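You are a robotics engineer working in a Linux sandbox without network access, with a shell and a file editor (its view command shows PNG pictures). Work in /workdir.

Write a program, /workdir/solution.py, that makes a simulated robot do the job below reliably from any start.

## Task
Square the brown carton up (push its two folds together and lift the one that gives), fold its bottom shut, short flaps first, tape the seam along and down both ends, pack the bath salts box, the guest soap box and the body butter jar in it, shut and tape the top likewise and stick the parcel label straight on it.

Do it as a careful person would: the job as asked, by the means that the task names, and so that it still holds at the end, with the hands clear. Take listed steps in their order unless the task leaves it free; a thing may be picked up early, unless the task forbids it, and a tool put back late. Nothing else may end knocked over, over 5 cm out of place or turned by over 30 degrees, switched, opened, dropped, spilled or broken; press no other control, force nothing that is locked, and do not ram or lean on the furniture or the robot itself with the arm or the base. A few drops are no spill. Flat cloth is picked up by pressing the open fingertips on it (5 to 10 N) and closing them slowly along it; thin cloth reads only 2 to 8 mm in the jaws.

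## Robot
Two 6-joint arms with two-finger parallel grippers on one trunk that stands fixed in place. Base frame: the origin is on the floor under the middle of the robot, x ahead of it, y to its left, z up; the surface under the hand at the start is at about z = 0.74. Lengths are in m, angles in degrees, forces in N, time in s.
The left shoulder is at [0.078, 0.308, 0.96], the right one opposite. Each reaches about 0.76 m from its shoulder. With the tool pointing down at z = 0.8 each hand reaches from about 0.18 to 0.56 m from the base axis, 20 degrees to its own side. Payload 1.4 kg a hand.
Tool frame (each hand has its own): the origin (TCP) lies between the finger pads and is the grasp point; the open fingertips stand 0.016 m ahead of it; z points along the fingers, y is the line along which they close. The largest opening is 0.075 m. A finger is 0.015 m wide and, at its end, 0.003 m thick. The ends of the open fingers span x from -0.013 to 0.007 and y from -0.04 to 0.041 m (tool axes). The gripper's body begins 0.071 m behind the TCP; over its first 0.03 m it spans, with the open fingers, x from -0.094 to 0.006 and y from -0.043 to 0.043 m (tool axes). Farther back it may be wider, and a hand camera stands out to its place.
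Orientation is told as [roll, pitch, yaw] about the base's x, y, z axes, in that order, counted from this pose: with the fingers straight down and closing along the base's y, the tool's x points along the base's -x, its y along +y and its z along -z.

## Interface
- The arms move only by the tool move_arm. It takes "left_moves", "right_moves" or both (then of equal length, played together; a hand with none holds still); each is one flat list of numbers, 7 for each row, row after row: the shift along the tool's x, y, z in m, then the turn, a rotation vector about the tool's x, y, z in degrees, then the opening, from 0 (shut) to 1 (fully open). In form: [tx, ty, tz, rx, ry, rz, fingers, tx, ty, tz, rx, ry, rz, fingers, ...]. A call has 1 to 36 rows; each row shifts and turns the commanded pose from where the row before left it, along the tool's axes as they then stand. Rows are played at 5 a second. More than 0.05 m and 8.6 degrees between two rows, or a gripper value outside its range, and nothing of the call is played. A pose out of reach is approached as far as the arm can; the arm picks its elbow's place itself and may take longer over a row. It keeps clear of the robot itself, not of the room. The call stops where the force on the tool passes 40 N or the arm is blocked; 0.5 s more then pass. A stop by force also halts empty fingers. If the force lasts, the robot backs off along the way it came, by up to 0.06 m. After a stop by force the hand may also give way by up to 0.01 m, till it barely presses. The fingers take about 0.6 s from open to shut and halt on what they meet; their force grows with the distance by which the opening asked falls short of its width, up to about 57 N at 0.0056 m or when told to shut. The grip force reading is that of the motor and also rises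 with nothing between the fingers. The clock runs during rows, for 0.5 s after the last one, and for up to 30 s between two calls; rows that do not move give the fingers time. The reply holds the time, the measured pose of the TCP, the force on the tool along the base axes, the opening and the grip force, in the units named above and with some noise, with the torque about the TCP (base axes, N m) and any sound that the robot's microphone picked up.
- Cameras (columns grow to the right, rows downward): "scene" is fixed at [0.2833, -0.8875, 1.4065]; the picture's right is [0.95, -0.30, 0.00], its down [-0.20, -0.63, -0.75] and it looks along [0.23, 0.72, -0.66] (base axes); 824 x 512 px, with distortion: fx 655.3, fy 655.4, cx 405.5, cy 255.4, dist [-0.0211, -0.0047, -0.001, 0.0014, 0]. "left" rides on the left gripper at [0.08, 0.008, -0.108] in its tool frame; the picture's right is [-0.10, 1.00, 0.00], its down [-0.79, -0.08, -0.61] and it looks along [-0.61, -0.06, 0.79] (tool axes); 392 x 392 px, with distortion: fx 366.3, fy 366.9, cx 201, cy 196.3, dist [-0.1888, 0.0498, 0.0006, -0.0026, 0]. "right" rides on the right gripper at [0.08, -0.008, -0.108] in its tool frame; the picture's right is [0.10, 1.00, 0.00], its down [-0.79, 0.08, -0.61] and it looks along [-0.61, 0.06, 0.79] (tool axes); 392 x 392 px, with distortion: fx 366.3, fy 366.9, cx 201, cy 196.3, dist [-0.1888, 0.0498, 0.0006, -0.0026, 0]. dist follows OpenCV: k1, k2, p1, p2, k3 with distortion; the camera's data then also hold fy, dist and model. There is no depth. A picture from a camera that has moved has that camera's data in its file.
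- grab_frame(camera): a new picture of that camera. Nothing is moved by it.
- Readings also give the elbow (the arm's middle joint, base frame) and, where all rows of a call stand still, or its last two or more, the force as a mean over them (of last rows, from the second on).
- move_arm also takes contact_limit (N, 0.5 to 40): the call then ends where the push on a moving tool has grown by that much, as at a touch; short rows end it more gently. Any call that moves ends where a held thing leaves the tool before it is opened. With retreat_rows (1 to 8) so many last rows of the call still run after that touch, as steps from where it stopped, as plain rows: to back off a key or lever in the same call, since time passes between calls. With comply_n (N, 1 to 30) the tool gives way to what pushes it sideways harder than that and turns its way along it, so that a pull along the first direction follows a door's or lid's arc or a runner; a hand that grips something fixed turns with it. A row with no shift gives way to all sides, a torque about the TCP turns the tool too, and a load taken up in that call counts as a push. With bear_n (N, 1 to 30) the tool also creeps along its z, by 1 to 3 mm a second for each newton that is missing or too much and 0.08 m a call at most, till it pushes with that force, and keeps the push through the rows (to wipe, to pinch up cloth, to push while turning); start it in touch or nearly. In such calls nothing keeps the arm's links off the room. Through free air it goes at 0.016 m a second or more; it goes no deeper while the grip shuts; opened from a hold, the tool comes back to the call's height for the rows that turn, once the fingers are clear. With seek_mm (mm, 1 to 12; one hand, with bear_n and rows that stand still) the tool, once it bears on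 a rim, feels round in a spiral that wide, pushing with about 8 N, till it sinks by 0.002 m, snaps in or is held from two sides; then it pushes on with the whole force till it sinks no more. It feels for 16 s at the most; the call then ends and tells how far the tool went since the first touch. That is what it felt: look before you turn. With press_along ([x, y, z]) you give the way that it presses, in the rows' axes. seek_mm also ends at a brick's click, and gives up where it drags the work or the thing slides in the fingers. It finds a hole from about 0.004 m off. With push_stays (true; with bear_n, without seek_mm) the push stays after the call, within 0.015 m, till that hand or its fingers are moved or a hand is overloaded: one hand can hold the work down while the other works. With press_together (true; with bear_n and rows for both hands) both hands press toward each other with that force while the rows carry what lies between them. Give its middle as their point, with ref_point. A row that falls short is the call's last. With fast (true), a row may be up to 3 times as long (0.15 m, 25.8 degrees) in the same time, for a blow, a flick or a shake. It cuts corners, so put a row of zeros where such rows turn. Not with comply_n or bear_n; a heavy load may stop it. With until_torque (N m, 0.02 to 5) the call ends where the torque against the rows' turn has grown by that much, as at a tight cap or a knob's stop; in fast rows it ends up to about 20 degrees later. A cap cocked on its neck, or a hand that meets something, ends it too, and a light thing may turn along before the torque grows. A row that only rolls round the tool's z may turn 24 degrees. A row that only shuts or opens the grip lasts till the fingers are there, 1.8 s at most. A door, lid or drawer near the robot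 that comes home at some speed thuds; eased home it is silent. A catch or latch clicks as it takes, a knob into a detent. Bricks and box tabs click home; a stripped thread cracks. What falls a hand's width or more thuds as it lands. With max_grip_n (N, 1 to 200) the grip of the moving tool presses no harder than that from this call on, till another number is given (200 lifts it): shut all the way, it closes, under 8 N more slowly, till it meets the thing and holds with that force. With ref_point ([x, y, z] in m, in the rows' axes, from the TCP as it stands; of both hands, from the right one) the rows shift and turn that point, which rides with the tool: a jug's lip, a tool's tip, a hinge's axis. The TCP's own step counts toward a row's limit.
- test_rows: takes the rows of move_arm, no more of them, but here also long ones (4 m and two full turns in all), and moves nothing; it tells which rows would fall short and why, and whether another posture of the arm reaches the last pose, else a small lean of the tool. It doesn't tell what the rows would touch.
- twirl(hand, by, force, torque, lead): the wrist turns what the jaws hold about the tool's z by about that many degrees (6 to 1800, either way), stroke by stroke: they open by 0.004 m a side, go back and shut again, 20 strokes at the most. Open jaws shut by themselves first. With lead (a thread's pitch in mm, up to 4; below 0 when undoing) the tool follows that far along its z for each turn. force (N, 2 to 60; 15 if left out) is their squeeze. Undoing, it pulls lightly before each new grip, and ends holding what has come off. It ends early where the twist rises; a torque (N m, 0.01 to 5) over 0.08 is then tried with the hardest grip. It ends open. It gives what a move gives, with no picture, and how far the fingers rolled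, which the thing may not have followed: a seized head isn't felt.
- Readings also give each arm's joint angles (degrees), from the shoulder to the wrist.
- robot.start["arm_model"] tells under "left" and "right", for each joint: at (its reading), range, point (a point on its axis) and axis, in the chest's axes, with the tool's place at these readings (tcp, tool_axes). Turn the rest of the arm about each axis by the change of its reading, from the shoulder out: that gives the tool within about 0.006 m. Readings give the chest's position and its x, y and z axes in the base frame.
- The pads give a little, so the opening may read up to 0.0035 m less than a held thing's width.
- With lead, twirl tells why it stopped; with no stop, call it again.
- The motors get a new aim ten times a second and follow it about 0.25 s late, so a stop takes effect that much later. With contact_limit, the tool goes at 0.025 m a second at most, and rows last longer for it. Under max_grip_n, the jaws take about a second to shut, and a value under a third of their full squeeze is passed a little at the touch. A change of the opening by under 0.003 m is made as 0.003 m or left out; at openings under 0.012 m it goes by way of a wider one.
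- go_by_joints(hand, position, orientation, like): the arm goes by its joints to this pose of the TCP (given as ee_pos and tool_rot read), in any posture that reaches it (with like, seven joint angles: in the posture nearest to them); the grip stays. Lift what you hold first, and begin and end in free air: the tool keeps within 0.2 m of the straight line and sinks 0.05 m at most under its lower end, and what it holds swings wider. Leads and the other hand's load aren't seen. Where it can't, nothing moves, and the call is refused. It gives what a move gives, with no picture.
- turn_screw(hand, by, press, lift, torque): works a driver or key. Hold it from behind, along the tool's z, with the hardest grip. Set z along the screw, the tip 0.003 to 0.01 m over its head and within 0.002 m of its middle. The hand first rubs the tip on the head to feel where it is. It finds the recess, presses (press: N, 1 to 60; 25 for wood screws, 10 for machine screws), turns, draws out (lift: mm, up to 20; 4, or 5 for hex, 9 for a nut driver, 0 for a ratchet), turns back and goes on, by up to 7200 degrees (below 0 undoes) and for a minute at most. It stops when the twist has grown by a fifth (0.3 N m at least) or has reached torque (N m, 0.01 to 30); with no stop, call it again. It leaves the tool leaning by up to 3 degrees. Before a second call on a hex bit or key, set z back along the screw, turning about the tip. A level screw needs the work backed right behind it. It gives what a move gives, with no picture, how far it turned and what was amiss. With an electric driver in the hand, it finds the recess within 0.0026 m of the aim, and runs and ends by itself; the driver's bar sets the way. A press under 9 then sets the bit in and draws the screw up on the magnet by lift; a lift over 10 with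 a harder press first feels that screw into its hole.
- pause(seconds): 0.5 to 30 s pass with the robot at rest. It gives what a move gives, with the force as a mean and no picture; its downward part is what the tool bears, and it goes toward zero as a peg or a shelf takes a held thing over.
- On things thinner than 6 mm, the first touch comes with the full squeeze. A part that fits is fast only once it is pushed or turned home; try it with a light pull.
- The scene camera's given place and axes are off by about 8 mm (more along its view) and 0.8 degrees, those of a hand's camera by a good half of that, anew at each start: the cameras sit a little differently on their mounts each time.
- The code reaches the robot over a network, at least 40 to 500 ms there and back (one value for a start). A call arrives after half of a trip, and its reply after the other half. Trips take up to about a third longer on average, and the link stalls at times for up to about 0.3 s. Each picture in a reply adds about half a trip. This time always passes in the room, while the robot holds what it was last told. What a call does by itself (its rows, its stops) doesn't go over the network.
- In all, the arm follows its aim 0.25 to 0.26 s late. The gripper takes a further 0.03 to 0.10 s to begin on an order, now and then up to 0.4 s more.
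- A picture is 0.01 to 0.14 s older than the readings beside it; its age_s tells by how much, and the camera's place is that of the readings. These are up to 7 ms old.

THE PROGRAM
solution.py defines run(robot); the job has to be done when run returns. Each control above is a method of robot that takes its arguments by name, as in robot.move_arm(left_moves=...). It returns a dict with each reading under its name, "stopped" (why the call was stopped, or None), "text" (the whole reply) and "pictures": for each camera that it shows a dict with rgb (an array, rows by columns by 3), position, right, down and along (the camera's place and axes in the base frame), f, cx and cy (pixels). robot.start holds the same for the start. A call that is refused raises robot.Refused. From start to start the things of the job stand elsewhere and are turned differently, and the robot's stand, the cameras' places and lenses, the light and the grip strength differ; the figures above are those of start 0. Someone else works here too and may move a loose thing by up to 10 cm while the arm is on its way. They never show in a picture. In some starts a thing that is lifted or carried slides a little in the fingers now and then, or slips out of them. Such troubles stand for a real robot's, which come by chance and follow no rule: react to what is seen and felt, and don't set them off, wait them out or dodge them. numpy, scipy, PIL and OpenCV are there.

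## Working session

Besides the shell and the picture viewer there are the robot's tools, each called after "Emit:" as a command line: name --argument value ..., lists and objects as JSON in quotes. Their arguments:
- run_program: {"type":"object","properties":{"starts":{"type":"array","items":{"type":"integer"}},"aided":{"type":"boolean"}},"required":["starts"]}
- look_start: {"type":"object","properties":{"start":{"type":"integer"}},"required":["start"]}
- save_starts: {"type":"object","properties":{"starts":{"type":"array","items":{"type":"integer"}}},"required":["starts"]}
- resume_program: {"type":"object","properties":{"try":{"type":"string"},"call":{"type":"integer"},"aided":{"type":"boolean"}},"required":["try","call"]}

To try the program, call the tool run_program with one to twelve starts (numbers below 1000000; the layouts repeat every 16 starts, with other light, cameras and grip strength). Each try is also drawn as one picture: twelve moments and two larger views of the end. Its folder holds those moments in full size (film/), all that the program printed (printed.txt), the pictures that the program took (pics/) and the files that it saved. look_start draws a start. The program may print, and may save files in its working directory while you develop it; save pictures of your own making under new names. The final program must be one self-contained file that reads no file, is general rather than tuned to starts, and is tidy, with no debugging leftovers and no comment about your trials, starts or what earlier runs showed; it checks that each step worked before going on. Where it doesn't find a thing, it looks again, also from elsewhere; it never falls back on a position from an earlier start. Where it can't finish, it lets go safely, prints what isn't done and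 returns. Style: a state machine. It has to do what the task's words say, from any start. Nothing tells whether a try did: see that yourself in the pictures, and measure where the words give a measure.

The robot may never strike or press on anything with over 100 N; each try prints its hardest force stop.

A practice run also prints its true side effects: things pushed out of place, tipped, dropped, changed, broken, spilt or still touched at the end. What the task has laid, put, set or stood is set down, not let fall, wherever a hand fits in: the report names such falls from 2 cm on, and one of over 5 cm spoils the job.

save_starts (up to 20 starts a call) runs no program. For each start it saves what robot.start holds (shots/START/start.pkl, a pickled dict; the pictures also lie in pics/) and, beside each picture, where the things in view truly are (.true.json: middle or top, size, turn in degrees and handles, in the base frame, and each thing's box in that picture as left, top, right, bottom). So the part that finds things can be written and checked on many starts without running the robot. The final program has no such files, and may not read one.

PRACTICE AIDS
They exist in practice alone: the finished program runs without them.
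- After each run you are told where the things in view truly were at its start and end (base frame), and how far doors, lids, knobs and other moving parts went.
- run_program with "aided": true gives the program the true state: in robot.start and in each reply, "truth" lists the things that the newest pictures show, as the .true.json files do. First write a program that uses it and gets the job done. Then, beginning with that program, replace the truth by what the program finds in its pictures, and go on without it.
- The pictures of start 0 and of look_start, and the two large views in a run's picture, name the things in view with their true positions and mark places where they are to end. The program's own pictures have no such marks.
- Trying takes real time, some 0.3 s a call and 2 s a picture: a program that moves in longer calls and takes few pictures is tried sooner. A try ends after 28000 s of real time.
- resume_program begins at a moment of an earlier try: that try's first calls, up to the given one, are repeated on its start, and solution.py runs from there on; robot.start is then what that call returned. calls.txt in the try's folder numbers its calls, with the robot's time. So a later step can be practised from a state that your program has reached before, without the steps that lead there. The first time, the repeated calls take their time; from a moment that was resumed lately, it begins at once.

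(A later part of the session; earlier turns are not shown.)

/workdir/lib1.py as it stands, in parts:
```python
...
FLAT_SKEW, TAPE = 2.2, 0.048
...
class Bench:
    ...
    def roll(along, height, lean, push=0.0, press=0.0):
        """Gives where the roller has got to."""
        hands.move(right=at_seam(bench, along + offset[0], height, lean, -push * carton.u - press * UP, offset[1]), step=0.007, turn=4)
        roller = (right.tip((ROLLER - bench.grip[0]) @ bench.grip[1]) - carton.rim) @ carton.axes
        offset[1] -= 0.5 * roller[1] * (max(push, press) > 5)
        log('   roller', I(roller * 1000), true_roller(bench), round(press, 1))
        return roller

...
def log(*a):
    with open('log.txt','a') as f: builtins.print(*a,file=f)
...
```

Emit:
run_program --starts '[10,1,5,7,8,11]' --aided true

```text
start 10: the program ran to its end; ended at 2125 s after 1003 calls; force stops 0; side effects: pc carton is still touched; pc carton right top is still touched; pc carton front top is still touched; pc gun is still touched; picture: runs/109_start10/film.png
truly, at the start (base frame, m): brown carton middle [0.408, -0.124, 0.742], turned -81.0 degrees; bath salts box middle [0.49, 0.15, 0.763], turned -90.0 degrees; brown carton inside top [0.364, -0.131, 0.829], turned -81.0 degrees; guest soap box middle [0.395, 0.192, 0.759], turned -90.0 degrees; body butter jar middle [0.395, 0.095, 0.764], turned -90.0 degrees; parcel label middle [0.63, 0.137, 0.815], turned -90.0 degrees; brown carton left bottom flap middle [0.314, -0.104, 0.749], turned to 0.1 degrees (shut 90.0, open 0.0); brown carton front bottom flap middle [0.316, -0.139, 0.742], turned to -0.0 degrees (shut 90.0, open 0.0); brown carton left wall middle [0.403, -0.089, 0.749], turned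 to 2.0 degrees (shut 90.0, open 0.0); brown carton back bottom flap middle [0.343, -0.307, 0.752], turned to 0.1 degrees (shut 90.0, open 0.0); brown carton left top flap middle [0.491, -0.075, 0.749], turned to 0.1 degrees (shut 90.0, open 0.0); brown carton front top flap middle [0.501, -0.109, 0.742], turned to -0.0 degrees (shut 90.0, open 0.0); brown carton back wall middle [0.436, -0.292, 0.752], turned to 178.0 degrees (shut 90.0, open 0.0); brown carton right bottom flap middle [0.353, -0.341, 0.745], turned to -0.1 degrees (shut 90.0, open 0.0); toiletries tray middle [0.44, 0.15, 0.745], turned -90.0 degrees; brown carton right wall middle [0.442, -0.327, 0.745], turned to 2.0 degrees (shut 90.0, open 0.0)
truly, at the end (base frame, m): brown carton middle [0.382, -0.096, 0.792], turned 81.0 degrees; bath salts box middle [0.512, -0.114, 0.766], turned 82.0 degrees; parcel label middle [0.63, 0.137, 0.815], turned -90.0 degrees; brown carton right top flap middle [0.48, -0.031, 0.834], turned to 96.7 degrees (shut 90.0, open 0.0); blue tape gun middle [0.428, -0.289, 0.945], turned 93.0 degrees; brown carton front top flap middle [0.412, -0.1, 0.874], turned to 44.3 degrees (shut 90.0, open 0.0); brown carton right wall middle [0.487, 0.012, 0.792], turned to 89.8 degrees (shut 90.0, open 0.0); brown carton right bottom flap middle [0.48, -0.031, 0.745], turned to 89.7 degrees (shut 90.0, open 0.0); brown carton back top flap middle [0.523, -0.117, 0.873], turned to 45.4 degrees (shut 90.0, open 0.0); brown carton back wall middle [0.554, -0.122, 0.792], turned to 90.2 degrees (shut 90.0, open 0.0); brown carton left top flap middle [0.455, -0.19, 0.823], turned to 111.9 degrees (shut 90.0, open 0.0); brown carton left bottom flap middle [0.456, -0.187, 0.745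], turned to 89.7 degrees (shut 90.0, open 0.0); toiletries tray middle [0.44, 0.15, 0.745], turned -90.0 degrees; brown carton left wall middle [0.449, -0.229, 0.792], turned to 89.8 degrees (shut 90.0, open 0.0); label feeder middle [0.656, 0.137, 0.777], turned -90.0 degrees; carton leaflet middle [0.763, -0.167, 0.873], turned -84.0 degrees
truly, parts that move: brown carton left bottom flap turns from 90 (shut) to 0 (open) degrees: 0.1 at the start, 0.1 to 102.1 on the way, 89.7 at the end; brown carton front bottom flap turns from 90 (shut) to 0 (open) degrees: -0 at the start, -3.5 to 90.3 on the way, 90 at the end; brown carton left wall turns from 90 (shut) to 0 (open) degrees: 2 at the start, 2 to 135 on the way, 89.8 at the end; brown carton back bottom flap turns from 90 (shut) to 0 (open) degrees: 0.1 at the start, -2.3 to 90.3 on the way, 90 at the end; brown carton left top flap turns from 90 (shut) to 0 (open) degrees: 0.1 at the start, 0.1 to 111.9 on the way, 111.9 at the end; brown carton front top flap turns from 90 (shut) to 0 (open) degrees: -0 at the start, -3.4 to 81.6 on the way, 44.3 at the end; brown carton back wall turns from 90 (shut) to 0 (open) degrees: 178 at the start, 45 to 178 on the way, 90.2 at the end; brown carton right bottom flap turns from 90 (shut) to 0 (open) degrees: -0.1 at the start, -0.1 to 106.1 on the way, 89.7 at the end
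tape: the roller does not pass the edge
tape: the roller does not pass the edge
judge: the carton was not found
stand: the flap is not between the fingers
tape: the roller has slipped off the edge

start 1: the program ran to its end; ended at 1798 s after 989 calls; force stops 0; side effects: none; picture: runs/109_start1/film.png
truly, at the start (base frame, m): brown carton middle [0.507, -0.204, 0.742], turned -85.0 degrees; bath salts box middle [0.54, 0.05, 0.763], turned -90.0 degrees; brown carton inside top [0.463, -0.208, 0.828], turned -85.0 degrees; guest soap box middle [0.445, 0.092, 0.759], turned -90.0 degrees; body butter jar middle [0.445, -0.005, 0.764], turned -90.0 degrees; parcel label middle [0.683, 0.056, 0.815], turned -88.0 degrees; brown carton left bottom flap middle [0.415, -0.176, 0.749], turned to 0.0 degrees (shut 90.0, open 0.0); brown carton front bottom flap middle [0.414, -0.212, 0.742], turned to 0.0 degrees (shut 90.0, open 0.0); brown carton left wall middle [0.505, -0.169, 0.749], turned to 2.0 degrees (shut 90.0, open 0.0); brown carton back bottom flap middle [0.427, -0.381, 0.752], turned to 0.0 degrees (shut 90.0, open 0.0); brown carton right bottom flap middle [0.434, -0.416, 0.745], turned to -0.0 degrees (shut 90.0, open 0.0); toiletries tray middle [0.49, 0.05, 0.745], turned -90.0 degrees; brown carton left top flap middle [0.594, -0.162, 0.749], turned to 0.0 degrees (shut 90.0, open 0.0); brown carton back wall middle [0.521, -0.374, 0.752], turned to 178.0 degrees (shut 90.0, open 0.0); brown carton front top flap middle [0.601, -0.197, 0.742], turned to 0.0 degrees (shut 90.0, open 0.0); brown carton right wall middle [0.523, -0.409, 0.745], turned to 2.0 degrees (shut 90.0, open 0.0)
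truly, at the end (base frame, m): brown carton middle [0.557, -0.257, 0.792], turned -89.0 degrees; parcel label middle [0.435, -0.259, 0.845], turned -180.0 degrees; brown carton right top flap middle [0.472, -0.336, 0.839], turned to 89.8 degrees (shut 90.0, open 0.0); brown carton back top flap middle [0.427, -0.258, 0.843], turned to 90.0 degrees (shut 90.0, open 0.0); brown carton right wall middle [0.472, -0.379, 0.792], turned to 90.2 degrees (shut 90.0, open 0.0); brown carton front top flap middle [0.514, -0.257, 0.843], turned to 90.1 degrees (shut 90.0, open 0.0); brown carton back wall middle [0.384, -0.258, 0.792], turned to 89.8 degrees (shut 90.0, open 0.0); brown carton left top flap middle [0.469, -0.179, 0.839], turned to 89.8 degrees (shut 90.0, open 0.0); brown carton left wall middle [0.469, -0.136, 0.792], turned to 90.2 degrees (shut 90.0, open 0.0); blue tape gun middle [0.532, -0.569, 0.769], turned -16.0 degrees
truly, parts that move: brown carton left bottom flap turns from 90 (shut) to 0 (open) degrees: 0 at the start, 0 to 104.8 on the way, 89.7 at the end; brown carton front bottom flap turns from 90 (shut) to 0 (open) degrees: 0 at the start, -4.5 to 90.3 on the way, 90 at the end; brown carton left wall turns from 90 (shut) to 0 (open) degrees: 2 at the start, 2 to 135 on the way, 90.2 at the end; brown carton back bottom flap turns from 90 (shut) to 0 (open) degrees: 0 at the start, -13 to 90.3 on the way, 90 at the end; brown carton right bottom flap turns from 90 (shut) to 0 (open) degrees: -0 at the start, -0 to 105.8 on the way, 89.7 at the end; brown carton left top flap turns from 90 (shut) to 0 (open) degrees: 0 at the start, 0 to 108.5 on the way, 89.8 at the end; brown carton back wall turns from 90 (shut) to 0 (open) degrees: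 178 at the start, 45 to 178 on the way, 89.8 at the end; brown carton front top flap turns from 90 (shut) to 0 (open) degrees: 0 at the start, -2.9 to 90.3 on the way, 90.1 at the end
far_flap: the long flap is not between the fingers

start 5: the program ran to its end; ended at 1857 s after 1082 calls; force stops 1, the hardest at 46 N; side effects: none; picture: runs/109_start5/film.png
truly, at the start (base frame, m): brown carton middle [0.511, -0.173, 0.742], turned -94.0 degrees; bath salts box middle [0.54, 0.1, 0.763], turned -90.0 degrees; brown carton inside top [0.466, -0.17, 0.828], turned -94.0 degrees; guest soap box middle [0.445, 0.142, 0.759], turned -90.0 degrees; body butter jar middle [0.445, 0.045, 0.764], turned -90.0 degrees; parcel label middle [0.684, 0.07, 0.815], turned -90.0 degrees; brown carton left bottom flap middle [0.424, -0.132, 0.749], turned to 0.0 degrees (shut 90.0, open 0.0); brown carton front bottom flap middle [0.417, -0.166, 0.742], turned to 0.0 degrees (shut 90.0, open 0.0); brown carton back bottom flap middle [0.406, -0.336, 0.752], turned to 0.0 degrees (shut 90.0, open 0.0); brown carton left wall middle [0.513, -0.138, 0.749], turned to 2.0 degrees (shut 90.0, open 0.0); brown carton right bottom flap middle [0.408, -0.371, 0.745], turned to -0.0 degrees (shut 90.0, open 0.0); brown carton back wall middle [0.5, -0.342, 0.752], turned to 178.0 degrees (shut 90.0, open 0.0); brown carton right wall middle [0.497, -0.377, 0.745], turned to 2.0 degrees (shut 90.0, open 0.0); brown carton left top flap middle [0.603, -0.144, 0.749], turned to 0.0 degrees (shut 90.0, open 0.0); brown carton front top flap middle [0.605, -0.179, 0.742], turned to 0.0 degrees (shut 90.0, open 0.0); toiletries tray middle [0.49, 0.1, 0.745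], turned -90.0 degrees
truly, at the end (base frame, m): brown carton middle [0.567, -0.209, 0.792], turned -87.0 degrees; parcel label middle [0.451, -0.216, 0.845], turned -176.0 degrees; brown carton right top flap middle [0.484, -0.291, 0.839], turned to 89.8 degrees (shut 90.0, open 0.0); brown carton back top flap middle [0.437, -0.214, 0.843], turned to 89.9 degrees (shut 90.0, open 0.0); brown carton right wall middle [0.486, -0.334, 0.792], turned to 90.2 degrees (shut 90.0, open 0.0); brown carton back wall middle [0.393, -0.217, 0.792], turned to 89.8 degrees (shut 90.0, open 0.0); brown carton front top flap middle [0.524, -0.211, 0.843], turned to 90.1 degrees (shut 90.0, open 0.0); brown carton left top flap middle [0.476, -0.134, 0.839], turned to 89.8 degrees (shut 90.0, open 0.0); blue tape gun middle [0.538, -0.568, 0.769], turned 0.0 degrees; brown carton left wall middle [0.474, -0.091, 0.792], turned to 90.2 degrees (shut 90.0, open 0.0); toiletries tray middle [0.489, 0.102, 0.745], turned -93.0 degrees
truly, parts that move: brown carton left bottom flap turns from 90 (shut) to 0 (open) degrees: 0 at the start, 0 to 102.7 on the way, 89.7 at the end; brown carton front bottom flap turns from 90 (shut) to 0 (open) degrees: 0 at the start, -4.2 to 90.3 on the way, 90 at the end; brown carton back bottom flap turns from 90 (shut) to 0 (open) degrees: 0 at the start, -4.6 to 90.3 on the way, 90 at the end; brown carton left wall turns from 90 (shut) to 0 (open) degrees: 2 at the start, 2 to 135 on the way, 90.2 at the end; brown carton right bottom flap turns from 90 (shut) to 0 (open) degrees: -0 at the start, -0 to 105.9 on the way, 89.7 at the end; brown carton back wall turns from 90 (shut) to 0 (open) degrees: 178 at the start, 45 to 178 on the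 way, 89.8 at the end; brown carton right wall turns from 90 (shut) to 0 (open) degrees: 2 at the start, 2 to 135 on the way, 90.2 at the end; brown carton left top flap turns from 90 (shut) to 0 (open) degrees: 0 at the start, 0 to 106.8 on the way, 89.8 at the end
tape: the roller does not pass the edge
short_flaps: stopped in row 17 (left hand): the force on the tool passed its limit at 46 N (the reading

start 7: the program ran to its end; ended at 1487 s after 775 calls; force stops 3, the hardest at 42 N; side effects: pc carton is still touched; picture: runs/109_start7/film.png
truly, at the start (base frame, m): brown carton middle [0.41, -0.155, 0.742], turned -90.0 degrees; bath salts box middle [0.416, 0.141, 0.763], turned -5.0 degrees; brown carton inside top [0.365, -0.155, 0.828], turned -90.0 degrees; guest soap box middle [0.366, 0.05, 0.759], turned -5.0 degrees; body butter jar middle [0.463, 0.042, 0.764], turned -5.0 degrees; parcel label middle [0.584, 0.07, 0.815], turned -90.0 degrees; toiletries tray middle [0.412, 0.091, 0.745], turned -5.0 degrees; brown carton left bottom flap middle [0.32, -0.12, 0.749], turned to 0.0 degrees (shut 90.0, open 0.0); brown carton front bottom flap middle [0.316, -0.155, 0.742], turned to 0.0 degrees (shut 90.0, open 0.0); brown carton left wall middle [0.41, -0.12, 0.749], turned to 2.0 degrees (shut 90.0, open 0.0); brown carton back bottom flap middle [0.316, -0.325, 0.752], turned to 0.0 degrees (shut 90.0, open 0.0); brown carton back wall middle [0.41, -0.325, 0.752], turned to 178.0 degrees (shut 90.0, open 0.0); brown carton right bottom flap middle [0.32, -0.36, 0.745], turned to -0.0 degrees (shut 90.0, open 0.0); brown carton left top flap middle [0.5, -0.12, 0.749], turned to 0.0 degrees (shut 90.0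, open 0.0); brown carton front top flap middle [0.504, -0.155, 0.742], turned to 0.0 degrees (shut 90.0, open 0.0); brown carton right wall middle [0.41, -0.36, 0.745], turned to 2.0 degrees (shut 90.0, open 0.0)
truly, at the end (base frame, m): brown carton middle [0.226, -0.098, 0.798], turned 57.0 degrees; bath salts box middle [0.38, -0.127, 0.767], turned 57.0 degrees; guest soap box middle [0.348, -0.081, 0.765], turned 58.0 degrees; body butter jar middle [0.302, -0.149, 0.766], turned -152.0 degrees; parcel label middle [0.584, 0.07, 0.815], turned -90.0 degrees; brown carton left top flap middle [0.236, -0.249, 0.885], turned to 0.4 degrees (shut 90.0, open 0.0); brown carton right top flap middle [0.367, -0.044, 0.885], turned to 0.7 degrees (shut 90.0, open 0.0); brown carton right wall middle [0.365, -0.042, 0.795], turned to 89.9 degrees (shut 90.0, open 0.0); brown carton left wall middle [0.234, -0.247, 0.795], turned to 89.9 degrees (shut 90.0, open 0.0); brown carton right bottom flap middle [0.341, -0.078, 0.748], turned to 89.7 degrees (shut 90.0, open 0.0); toiletries tray middle [0.412, 0.093, 0.745], turned -5.0 degrees; brown carton back top flap middle [0.372, -0.191, 0.886], turned to 5.1 degrees (shut 90.0, open 0.0); brown carton front top flap middle [0.229, -0.1, 0.892], turned to 0.6 degrees (shut 90.0, open 0.0); brown carton back wall middle [0.372, -0.192, 0.792], turned to 90.1 degrees (shut 90.0, open 0.0); label feeder middle [0.61, 0.07, 0.777], turned -90.0 degrees; blue tape gun middle [0.426, -0.577, 0.769], turned 18.0 degrees
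truly, parts that move: brown carton left bottom flap turns from 90 (shut) to 0 (open) degrees: 0 at the start, 0 to 117.6 on the way, 89.7 at the end; brown carton front bottom flap turns from 90 (shut) to 0 (open) degrees: 0 at the start, -25.3 to 90.3 on the way, 89.8 at the end; brown carton left wall turns from 90 (shut) to 0 (open) degrees: 2 at the start, 2 to 135 on the way, 89.9 at the end; brown carton back bottom flap turns from 90 (shut) to 0 (open) degrees: 0 at the start, -29.6 to 90.3 on the way, 89.5 at the end; brown carton back wall turns from 90 (shut) to 0 (open) degrees: 178 at the start, 45 to 178 on the way, 90.1 at the end; brown carton right bottom flap turns from 90 (shut) to 0 (open) degrees: -0 at the start, -1 to 102.4 on the way, 89.7 at the end; brown carton left top flap turns from 90 (shut) to 0 (open) degrees: 0 at the start, -4.4 to 4.6 on the way, 0.4 at the end; brown carton front top flap turns from 90 (shut) to 0 (open) degrees: 0 at the start, -2.5 to 4.2 on the way, 0.6 at the end
short_flaps: stopped in row 18 (left hand): the force on the tool passed its limit at 40 N (the reading
short_flaps: stopped in row 19 (right hand): the force on the tool passed its limit at 41 N (the readin
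short_flaps: stopped in row 19 (right hand): the force on the tool passed its limit at 42 N (the readin
shift: a pose was out of reach
shift: a pose was out of reach

start 8: the program ran to its end; ended at 2378 s after 1229 calls; force stops 0; side effects: none; picture: runs/109_start8/film.png
truly, at the start (base frame, m): brown carton middle [0.489, -0.187, 0.742], turned -89.0 degrees; bath salts box middle [0.554, 0.103, 0.763], turned -86.0 degrees; brown carton inside top [0.445, -0.187, 0.828], turned -89.0 degrees; guest soap box middle [0.457, 0.139, 0.759], turned -86.0 degrees; body butter jar middle [0.463, 0.042, 0.764], turned -86.0 degrees; parcel label middle [0.664, 0.054, 0.815], turned -90.0 degrees; brown carton left bottom flap middle [0.399, -0.153, 0.749], turned to 0.0 degrees (shut 90.0, open 0.0); brown carton front bottom flap middle [0.395, -0.188, 0.742], turned to 0.0 degrees (shut 90.0, open 0.0); brown carton left wall middle [0.488, -0.151, 0.749], turned to 2.0 degrees (shut 90.0, open 0.0); brown carton back bottom flap middle [0.398, -0.358, 0.752], turned to 0.0 degrees (shut 90.0, open 0.0); brown carton right bottom flap middle [0.403, -0.393, 0.745], turned to -0.0 degrees (shut 90.0, open 0.0); brown carton back wall middle [0.492, -0.356, 0.752], turned to 178.0 degrees (shut 90.0, open 0.0); brown carton left top flap middle [0.578, -0.15, 0.749], turned to 0.0 degrees (shut 90.0, open 0.0); brown carton front top flap middle [0.583, -0.185, 0.742], turned to 0.0 degrees (shut 90.0, open 0.0); brown carton right wall middle [0.493, -0.392, 0.745], turned to 2.0 degrees (shut 90.0, open 0.0); brown carton back top flap middle [0.586, -0.355, 0.752], turned to 0.0 degrees (shut 90.0, open 0.0)
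truly, at the end (base frame, m): brown carton middle [0.557, -0.208, 0.792], turned -89.0 degrees; parcel label middle [0.432, -0.212, 0.845], turned -180.0 degrees; brown carton right top flap middle [0.472, -0.288, 0.839], turned to 89.8 degrees (shut 90.0, open 0.0); brown carton back top flap middle [0.427, -0.211, 0.843], turned to 90.0 degrees (shut 90.0, open 0.0); brown carton right wall middle [0.473, -0.332, 0.792], turned to 89.9 degrees (shut 90.0, open 0.0); brown carton back wall middle [0.383, -0.212, 0.792], turned to 90.1 degrees (shut 90.0, open 0.0); brown carton front top flap middle [0.514, -0.209, 0.843], turned to 90.1 degrees (shut 90.0, open 0.0); brown carton left top flap middle [0.468, -0.131, 0.839], turned to 89.8 degrees (shut 90.0, open 0.0); blue tape gun middle [0.533, -0.564, 0.769], turned 9.0 degrees; brown carton left wall middle [0.467, -0.088, 0.792], turned to 89.9 degrees (shut 90.0, open 0.0); toiletries tray middle [0.505, 0.1, 0.745], turned -86.0 degrees
truly, parts that move: brown carton left bottom flap turns from 90 (shut) to 0 (open) degrees: 0 at the start, 0 to 103.2 on the way, 89.7 at the end; brown carton front bottom flap turns from 90 (shut) to 0 (open) degrees: 0 at the start, -1.5 to 90.3 on the way, 90 at the end; brown carton left wall turns from 90 (shut) to 0 (open) degrees: 2 at the start, 2 to 135 on the way, 89.9 at the end; brown carton back bottom flap turns from 90 (shut) to 0 (open) degrees: 0 at the start, -9.8 to 90.3 on the way, 90 at the end; brown carton right bottom flap turns from 90 (shut) to 0 (open) degrees: -0 at the start, -0 to 105.7 on the way, 89.7 at the end; brown carton back wall turns from 90 (shut) to 0 (open) degrees: 178 at the start, 45 to 178 on the way, 90.1 at the end; brown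 carton left top flap turns from 90 (shut) to 0 (open) degrees: 0 at the start, 0 to 113.8 on the way, 89.8 at the end; brown carton front top flap turns from 90 (shut) to 0 (open) degrees: 0 at the start, -1.2 to 90.3 on the way, 90.1 at the end
tape: the roller does not pass the edge
tape: stopped in row 4 (right hand): the held thing left the tool; the commanded pose is now the
far_flap: the long flap is not between the fingers
label: the label has been moved

start 11: the program ran to its end; ended at 1476 s after 662 calls; force stops 0; side effects: none; picture: runs/109_start11/film.png
truly, at the start (base frame, m): brown carton middle [0.496, -0.181, 0.742], turned -87.0 degrees; bath salts box middle [0.504, 0.071, 0.763], turned -165.0 degrees; brown carton inside top [0.451, -0.183, 0.828], turned -87.0 degrees; guest soap box middle [0.52, 0.173, 0.759], turned -165.0 degrees; body butter jar middle [0.426, 0.149, 0.764], turned -165.0 degrees; parcel label middle [0.678, 0.088, 0.815], turned -78.0 degrees; brown carton left bottom flap middle [0.404, -0.15, 0.749], turned to 0.0 degrees (shut 90.0, open 0.0); brown carton front bottom flap middle [0.402, -0.186, 0.742], turned to 0.0 degrees (shut 90.0, open 0.0); brown carton left wall middle [0.494, -0.146, 0.749], turned to 2.0 degrees (shut 90.0, open 0.0); brown carton back bottom flap middle [0.411, -0.355, 0.752], turned to 0.0 degrees (shut 90.0, open 0.0); brown carton back wall middle [0.505, -0.35, 0.752], turned to 178.0 degrees (shut 90.0, open 0.0); brown carton left top flap middle [0.583, -0.141, 0.749], turned to 0.0 degrees (shut 90.0, open 0.0); brown carton front top flap middle [0.589, -0.175, 0.742], turned to 0.0 degrees (shut 90.0, open 0.0); brown carton back top flap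 middle [0.599, -0.345, 0.752], turned to 0.0 degrees (shut 90.0, open 0.0); toiletries tray middle [0.491, 0.119, 0.745], turned -165.0 degrees
truly, at the end (base frame, m): brown carton middle [0.379, -0.243, 0.792], turned 89.0 degrees; bath salts box middle [0.504, 0.071, 0.763], turned -165.0 degrees; brown carton inside top [0.466, -0.245, 0.748], turned 89.0 degrees; guest soap box middle [0.513, -0.08, 0.755], turned 164.0 degrees; body butter jar middle [0.433, -0.288, 0.767], turned 114.0 degrees; parcel label middle [0.678, 0.088, 0.815], turned -78.0 degrees; brown carton front top flap middle [0.379, -0.243, 0.886], turned to -0.2 degrees (shut 90.0, open 0.0); brown carton right top flap middle [0.469, -0.124, 0.882], turned to 1.5 degrees (shut 90.0, open 0.0); brown carton back top flap middle [0.552, -0.246, 0.886], turned to 0.7 degrees (shut 90.0, open 0.0); brown carton left top flap middle [0.463, -0.366, 0.882], turned to 0.0 degrees (shut 90.0, open 0.0); brown carton right wall middle [0.469, -0.123, 0.792], turned to 89.8 degrees (shut 90.0, open 0.0); brown carton back wall middle [0.553, -0.246, 0.792], turned to 90.2 degrees (shut 90.0, open 0.0); brown carton left wall middle [0.463, -0.366, 0.792], turned to 89.8 degrees (shut 90.0, open 0.0); brown carton front bottom flap middle [0.422, -0.244, 0.742], turned to 90.1 degrees (shut 90.0, open 0.0); brown carton right bottom flap middle [0.468, -0.166, 0.746], turned to 89.9 degrees (shut 90.0, open 0.0); brown carton back bottom flap middle [0.509, -0.245, 0.742], turned to 90.1 degrees (shut 90.0, open 0.0)
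truly, parts that move: brown carton left bottom flap turns from 90 (shut) to 0 (open) degrees: 0 at the start, 0 to 105.8 on the way, 89.9 at the end; brown carton front bottom flap turns from 90 (shut) to 0 (open) degrees: 0 at the start, -2.9 to 90.3 on the way, 90.1 at the end; brown carton left wall turns from 90 (shut) to 0 (open) degrees: 2 at the start, 2 to 135 on the way, 89.8 at the end; brown carton back bottom flap turns from 90 (shut) to 0 (open) degrees: 0 at the start, -8.5 to 90.3 on the way, 90.1 at the end; brown carton back wall turns from 90 (shut) to 0 (open) degrees: 178 at the start, 45 to 178 on the way, 90.2 at the end; brown carton left top flap turns from 90 (shut) to 0 (open) degrees: 0 at the start, 0 to 0 on the way, 0 at the end; brown carton front top flap turns from 90 (shut) to 0 (open) degrees: 0 at the start, -1.1 to 5.2 on the way, -0.2 at the end; brown carton back top flap turns from 90 (shut) to 0 (open) degrees: 0 at the start, -2 to 6 on the way, 0.7 at the end
pack: the soap is not between the fingers
pack: the soap is out of reach
pack: the soap is out of reach
pack: the soap is out of reach
pack: the soap is out of reach
```

```bash
cd /workdir; cat > sm.sh <<'EOF'
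#!/bin/bash
# sm.sh RUNGLOB: states (abbreviated), prints, tape shares
for d in runs/$1; do echo "--- $d"; awk '/^==/{ if($2!="judge") printf "%s%s ", $2, ($2=="recover"||$2=="give_up"?"@"$3:"")} /^PRINT|^CRASH/{printf "[%s] ", substr($0,7,70)} /^TAPED/{ if(!(($2=="1.0"&&$4=="1.0")||($3=="1.0"&&$4=="0.0"))) printf "{%s %s %s} ", $2,$3,$4} /^DOUBT/{printf "? "} /^END/{printf "%s", $0} END{print ""}' $d/log.txt | sed 's/short_flaps far_flap near_flap/FLAPS/g; s/tape spin spin tape/TAPE/g; s/pack pack pack pack pack pack/PACK6/; s/return_gun return_gun label press_label finish/FIN/'; done
EOF
chmod +x sm.sh; ./sm.sh "109*"
```

```text
--- runs/109_start1
survey square stand FLAPS shift tape TAPE turn_over PACK6 pack shift short_flaps far_flap [far_flap: the long flap is not between the fingers] recover@640 far_flap near_flap TAPE FIN END label(1,-36,2) yaw-1.0 tilt0(2,2)
--- runs/109_start10
survey square stand shift short_flaps far_flap shift near_flap tape tape [tape: the roller does not pass the edge] recover@318 tape [tape: the roller does not pass the edge] recover@369 ? ? ? [judge: the carton was not found] recover@397 ? ? shift ? turn_over ? shift ? ? ? stand [stand: the flap is not between the fingers] recover@515 ? ? {0.15 0.0 1.0} TAPE turn_over PACK6 pack pack shift FLAPS tape [tape: the roller has slipped off the edge] recover@1002 
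--- runs/109_start11
survey square stand FLAPS tape TAPE tape turn_over PACK6 [pack: the soap is not between the fingers] recover@607 pack [pack: the soap is out of reach] recover@622 pack [pack: the soap is out of reach] recover@635 pack [pack: the soap is out of reach] recover@648 pack [pack: the soap is out of reach] recover@661 
--- runs/109_start5
survey square stand FLAPS tape tape [tape: the roller does not pass the edge] recover@288 shift TAPE turn_over ? turn_over PACK6 pack pack shift short_flaps [short_flaps: stopped in row 17 (left hand): the force on the tool pass] recover@714 FLAPS tape spin spin {0.38 1.0 0.17} tape FIN END label(1,-29,2) yaw1.0 tilt0(2,2)
--- runs/109_start7
survey square stand shift shift short_flaps short_flaps shift far_flap near_flap tape tape spin spin ? spin tape turn_over PACK6 pack shift short_flaps [short_flaps: stopped in row 18 (left hand): the force on the tool pass] recover@673 short_flaps [short_flaps: stopped in row 19 (right hand): the force on the tool pas] recover@694 short_flaps [short_flaps: stopped in row 19 (right hand): the force on the tool pas] recover@715 short_flaps ? shift [shift: a pose was out of reach] recover@754 shift [shift: a pose was out of reach] recover@774 
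--- runs/109_start8
survey square stand short_flaps far_flap shift near_flap tape tape [tape: the roller does not pass the edge] recover@305 tape TAPE [tape: stopped in row 4 (right hand): the held thing left the tool; the] recover@485 tape turn_over PACK6 pack pack shift short_flaps shift short_flaps far_flap [far_flap: the long flap is not between the fingers] recover@837 far_flap near_flap tape spin spin ? spin tape return_gun return_gun label [label: the label has been moved] recover@1135 label press_label finish END label(1,-38,2) yaw-1.0 tilt0(2,2)
```

```bash
cd /workdir && cat > roll.sh <<'EOF'
#!/bin/bash
# roll.sh RUN fromcall : the roller lines of the first tape state at or after that call
awk -v n=$2 '/^==/{if(f&&g)exit; f=($2=="tape"&&$3>=n)} f&&/roller/{g=1} f' runs/$1/log.txt | grep -E "^#|roller|TAPED" | sed -E 's/ t-?90 z[0-9]+//; s/ age 0//; s/^#[0-9]+ R\([0-9,-]*\)//; s/\(90,90,90,90\)//; s/heard: //' | awk '/^   roller/{print prev, $2,$3,$5,$7,$8} {prev=$0}'
EOF
./roll.sh 109_start10 270 ; echo; ./roll.sh 109_start10 320; echo; ./roll.sh 109_start5 240; echo; ./roll.sh 109_start8 250; echo; ./roll.sh 109_start10 950
```

```text
e(7,-17,0)f(3,-10,-5)w22 legs(469,-112,-93,90)(71,90,90,90)  (131,-4,-59) true(134,-19,-62) 45 0 0.0
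e(8,-19,0)f(0,-5,-9)w22 legs(469,-112,-93,90)(71,90,90,90) rip (131,2,-37) true(134,-12,-41) 43 2 0.0
e(8,-18,1)f(0,-6,-8)w22 legs(469,-112,-93,90)(71,90,90,90) rip (131,1,-17) true(135,-12,-22) 43 2 0.0
e(7,-14,2)f(1,-4,-9)w22 legs(469,-112,-93,90)(71,90,90,90) rip (131,3,-4) true(135,-12,-9) 41 2 0.0
e(6,-14,1)f(1,-5,-9)w22 legs(469,-112,-93,90)(71,90,90,90)  (131,2,-2) true(136,-12,-7) 41 2 0.0
e(6,-14,0)f(1,-4,-8)w22 legs(469,-112,-93,90)(71,90,90,90)  (131,2,2) true(134,-14,-1) 41 1 0.0
e(6,-11,1)f(0,-1,-6)w22 legs(469,-112,-93,90)(71,90,90,90)  (124,-1,12) true(127,-17,7) 43 1 0.0
e(5,-9,-1)f(1,-1,-9)w22 legs(469,-111,-93,90)(70,90,90,90)  (122,-3,15) true(125,-18,11) 44 1 0.0
e(4,-8,-2)f(1,-2,-10)w22 legs(468,-111,-93,90)(69,90,90,90)  (122,-4,17) true(126,-18,12) 43 0 0.0
e(5,-9,-2)f(2,-1,-9)w22 legs(468,-111,-93,90)(68,90,90,90)  (124,-3,20) true(127,-19,16) 43 -0 0.0
e(5,-10,-1)f(0,-3,-9)w22 legs(468,-111,-93,90)(68,90,90,90)  (124,-3,24) true(128,-17,19) 42 0 0.0

e(5,-15,2)f(2,-9,-3)w22 legs(485,-96,-99,89)(90,90,88,90)  (129,-6,-55) true(135,-8,-56) 46 1 0.0
e(6,-18,4)f(-1,-6,-9)w22 legs(485,-96,-99,90)(90,90,88,90) rip (128,3,-32) true(135,1,-34) 43 3 0.0
e(5,-18,3)f(0,-4,-8)w22 legs(485,-95,-99,89)(90,90,88,90) rip (129,1,-13) true(136,-1,-15) 44 2 0.0
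e(4,-13,7)f(-1,-4,-6)w22 legs(485,-96,-99,90)(90,90,88,90)  (127,2,5) true(133,0,3) 42 3 0.0
e(3,-11,6)f(0,-2,-8)w22 legs(485,-96,-99,90)(90,90,88,90) rip (122,-1,10) true(129,-3,8) 43 2 0.0
e(1,-9,5)f(1,-1,-8)w22 legs(485,-96,-99,90)(90,90,88,90)  (120,-5,14) true(125,-7,13) 44 1 0.0
e(1,-6,3)f(1,0,-9)w22 legs(485,-96,-99,90)(90,90,88,90)  (117,-8,18) true(121,-12,17) 45 0 0.0
e(0,-6,2)f(0,0,-8)w22 legs(485,-96,-99,90)(90,90,88,90)  (116,-9,22) true(121,-11,19) 44 1 0.0
e(0,-7,2)f(1,1,-9)w22 legs(485,-96,-99,90)(90,90,88,90)  (117,-8,25) true(121,-12,23) 44 0 0.0
e(0,-7,2)f(1,1,-9)w22 legs(485,-96,-99,90)(90,90,88,90)  (117,-9,29) true(121,-12,27) 44 0 0.0
e(0,-6,2)f(1,-1,-9)w22 legs(485,-96,-99,90)(90,90,88,90)  (116,-9,33) true(121,-11,31) 44 1 0.0

e(8,-20,1)f(3,-12,-5)w22 legs(507,-151,-90,89)(71,89,77,89)  (134,-4,-58) true(134,-33,-64) 45 1 0.0
e(8,-20,2)f(0,-7,-8)w22 legs(507,-151,-90,89)(71,89,77,89)  (134,1,-35) true(134,-28,-40) 43 1 0.0
e(8,-20,2)f(1,-6,-8)w22 legs(507,-151,-90,89)(71,89,77,89)  (134,1,-15) true(134,-30,-20) 43 0 0.0
e(7,-15,2)f(0,-4,-9)w22 legs(507,-151,-90,89)(71,89,77,89)  (134,2,-5) true(134,-27,-9) 41 1 0.0
e(7,-15,1)f(-1,-4,-9)w22 legs(507,-151,-90,89)(71,89,77,89)  (134,2,-1) true(134,-27,-6) 41 1 0.0
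e(7,-15,1)f(0,-4,-7)w22 legs(507,-151,-90,89)(71,89,77,89)  (134,2,3) true(135,-27,-4) 41 1 0.0
e(6,-10,2)f(0,-2,-8)w22 legs(507,-151,-90,89)(71,89,77,89)  (125,-2,13) true(125,-32,8) 43 -0 0.0
e(6,-10,0)f(-1,-2,-9)w22 legs(507,-151,-90,89)(71,89,77,89)  (126,-2,15) true(125,-33,10) 43 -0 0.0
e(6,-11,0)f(1,-2,-8)w22 legs(507,-151,-90,89)(71,89,77,89)  (127,-2,17) true(125,-33,14) 43 -0 0.0
e(6,-11,1)f(1,-3,-8)w22 legs(507,-151,-90,89)(71,89,77,89)  (127,-2,22) true(127,-33,16) 42 -0 0.0
e(6,-11,0)f(0,-4,-9)w22 legs(507,-151,-90,89)(71,89,76,89)  (128,-2,25) true(126,-33,22) 43 -0 0.0

e(8,-19,1)f(1,-8,-5)w22 legs(485,-169,-93,90)(70,90,90,90)  (132,-2,-58) true(134,-20,-63) 45 2 0.0
e(8,-19,1)f(1,-6,-8)w22 legs(485,-169,-93,90)(70,90,90,90) rip (132,2,-37) true(135,-18,-44) 42 2 0.0
e(9,-19,0)f(0,-7,-9)w22 legs(485,-169,-93,90)(70,90,90,90) rip (131,2,-18) true(135,-18,-25) 42 2 0.0
e(8,-15,2)f(0,-5,-8)w22 legs(485,-169,-93,90)(70,90,90,90) rip (132,2,-4) true(135,-17,-10) 41 2 0.0
e(8,-16,0)f(0,-4,-9)w22 legs(485,-169,-93,90)(70,90,90,90)  (132,3,-1) true(135,-17,-8) 41 2 0.0
e(8,-15,-1)f(1,-4,-8)w22 legs(485,-169,-93,90)(70,90,90,90)  (132,3,2) true(135,-19,-4) 41 2 0.0
e(7,-11,2)f(0,-3,-6)w22 legs(485,-169,-93,90)(70,90,90,90)  (124,-1,14) true(127,-20,8) 43 2 0.0
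e(6,-10,0)f(0,-1,-10)w22 legs(485,-169,-93,90)(70,90,90,90)  (121,-3,17) true(122,-23,13) 44 1 0.0
e(7,-10,0)f(2,-2,-10)w22 legs(485,-169,-93,90)(70,90,90,90)  (122,-2,20) true(124,-22,14) 43 1 0.0
e(7,-10,0)f(1,-2,-8)w22 legs(485,-169,-93,90)(70,90,90,90)  (124,-2,24) true(126,-22,18) 43 1 0.0
e(7,-10,0)f(1,-1,-9)w22 legs(485,-169,-93,90)(70,90,90,90)  (124,-2,27) true(126,-23,20) 42 1 0.0

e(7,-16,0)f(1,-9,-8)w22 up(466,-109,-100,90)(44,87,46,97)  (128,-6,-48) true(136,-9,-49) 46 1 0.0
e(7,-18,3)f(-1,-4,-8)w22 up(469,-108,-99,90)(44,87,46,97)  (126,2,-33) true(136,-4,-36) 43 3 0.0
e(7,-18,1)f(1,-4,-9)w22 up(469,-108,-99,90)(44,87,46,97)  (126,0,-15) true(135,-7,-18) 43 2 0.0
e(4,-14,3)f(0,-4,-8)w22 up(469,-108,-99,90)(44,87,46,97)  (127,0,-2) true(135,-7,-3) 42 2 0.0
e(3,-14,2)f(0,-2,-7)w22 up(469,-108,-99,90)(44,87,46,97)  (126,-1,2) true(135,-8,-1) 42 2 0.0
e(1,-7,1)f(0,-1,-9)w22 up(469,-108,-99,90)(44,87,46,97)  (115,-9,11) true(122,-15,9) 44 1 0.0
e(1,-6,0)f(-1,-1,-9)w22 up(469,-108,-99,90)(44,87,46,97)  (113,-10,16) true(121,-18,14) 45 0 0.0
e(0,-3,6)f(4,-2,-6)w22 up(469,-108,-99,90)(44,87,46,97)  (107,2,12) true(113,-7,12) 37 2 2
e(5,-2,18)f(0,-1,-2)w22 up(469,-108,-99,90)(44,87,46,97)  (108,-1,9) true(113,-9,11) 32 2 7
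e(13,-1,29)f(0,-2,1)w22 up(469,-108,-99,90)(44,89,46,97)  (101,-2,7) true(105,-9,10) 27 1 9.9
e(8,3,20)f(1,0,-3)w22 up(469,-108,-99,90)(44,111,45,97)  (76,-26,-6) true(76,-32,-6) 25 -3 10.4
```

```bash
cd /workdir && cat > fork.sh <<'EOF'
#!/bin/bash
awk -v n=$2 '/^==/{f=($2=="tape"&&$3>=n)} /^CARTON/{c=$0} f&&/^#[0-9]+ L/{a[++k]=$0} f&&/^fork/{print c; for(i=k-2;i<=k;i++)print a[i]; print; exit}' runs/$1/log.txt | sed -E 's/ t-?90 z[0-9]+//' | cut -c1-120
EOF
chmod +x fork.sh; ./fork.sh 109_start10 270; ./fork.sh 109_start5 240; ./fork.sh 109_start8 250; ./fork.sh 109_start10 950; ./fork.sh 109_start1 200; ./fork.sh 105_start0 200;  grep -h "^fork" runs/10[59]_*/log.txt | awk '{printf "%.0f ", $2*1000}'
```

```text
CARTON legs(450,-109,-92,90)(41,85,41,87) 505 0.81 miss(1,2,0,0)(2,-1,0,0)
#300 L(451,-31,1008)e(-2,-2,6)f(8,-4,2)w75 legs(449,-111,-92,90)(39,86,41,86) 
#302 L(455,-32,1009)e(2,-3,7)f(-5,0,0)w75 legs(449,-111,-92,90)(39,86,41,86) 
#303 L(443,-36,934)e(3,-29,31)f(-5,3,20)w75 legs(469,-112,-93,90)(71,90,90,90) 
fork 0.006514913768570718
CARTON legs(478,-152,-88,90)(43,85,36,88) 508 0.82 miss(1,1,0,1)(1,-1,1,1)
#270 L(480,-79,1020)e(4,-6,17)f(-9,4,-4)w75 legs(477,-153,-88,89)(42,86,35,87) 
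#272 L(473,-77,997)e(-2,-5,-6)f(-10,4,-1)w75 legs(480,-153,-88,90)(42,87,45,87) 
#273 L(464,-81,929)e(5,-33,31)f(-5,5,19)w75 legs(507,-151,-90,89)(71,89,77,89) 
fork 0.0021267692732763743
CARTON legs(467,-167,-89,90)(43,87,40,87) 549 0.83 miss(2,1,0,0)(0,0,0,0)
#287 L(471,-89,1015)e(6,-1,12)f(-8,5,-3)w75 legs(465,-169,-89,90)(43,87,40,87) 
#289 L(465,-88,1004)e(0,-1,2)f(-4,2,-1)w75 legs(465,-169,-89,90)(43,87,40,87) 
#290 L(455,-87,929)e(5,-25,31)f(-3,6,21)w75 legs(485,-169,-93,90)(70,90,90,90) 
fork 0.001508876450040053
CARTON up(453,-109,-94,90)(47,86,44,88) 439 0.77 miss(1,2,0,0)(3,-1,1,1)
#984 L(447,-24,912)e(-12,4,-6)f(-1,0,1)w75 up(452,-110,-94,90)(44,87,43,87) 
#986 L(457,-28,917)e(-2,1,0)f(-9,4,-2)w75 up(452,-110,-94,90)(43,87,36,87) 
#987 L(434,-28,842)e(-10,-22,23)f(-3,0,18)w75 up(466,-109,-100,90)(45,87,46,98) 
fork -0.0012599270099427073
CARTON legs(458,-204,-90,90)(42,86,37,87) 615 0.8 miss(1,0,0,1)(0,0,0,1)
#285 L(462,-130,1017)e(4,-5,14)f(-9,6,-5)w75 legs(457,-205,-89,90)(42,86,36,87) 
#287 L(456,-126,994)e(-1,-2,-8)f(-3,3,0)w75 legs(457,-205,-89,90)(42,86,41,87) 
#288 L(461,-133,930)e(18,-34,34)f(1,0,18)w75 legs(457,-205,-89,90)(90,90,88,90) 
fork 0.002801096935476366
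CARTON legs(486,-211,-89,90)(45,87,45,87) 565 0.8 miss(2,1,0,0)(1,0,1,0)
#251 L(482,-129,1002)e(-2,2,0)f(-5,3,-2)w75 legs(484,-212,-88,90)(44,87,44,87) 
#253 L(486,-132,1004)e(2,-1,2)f(-11,7,-4)w75 legs(484,-212,-88,90)(44,87,44,87) 
#254 L(484,-135,926)e(15,-30,33)f(1,0,18)w75 legs(485,-212,-88,90)(90,90,88,90) 
fork -0.0010010807636083863
-1 1 -1 -3 3 2 3 -2 1 1 1 1 1 1 1 1 1 1 0 0 1 1 1 3 5 4 -1 7 1 1 1 -1 2 -1 2 2 1 -6 4 0 -0 -0 2 -2 -2 -5 -0 -3 
```

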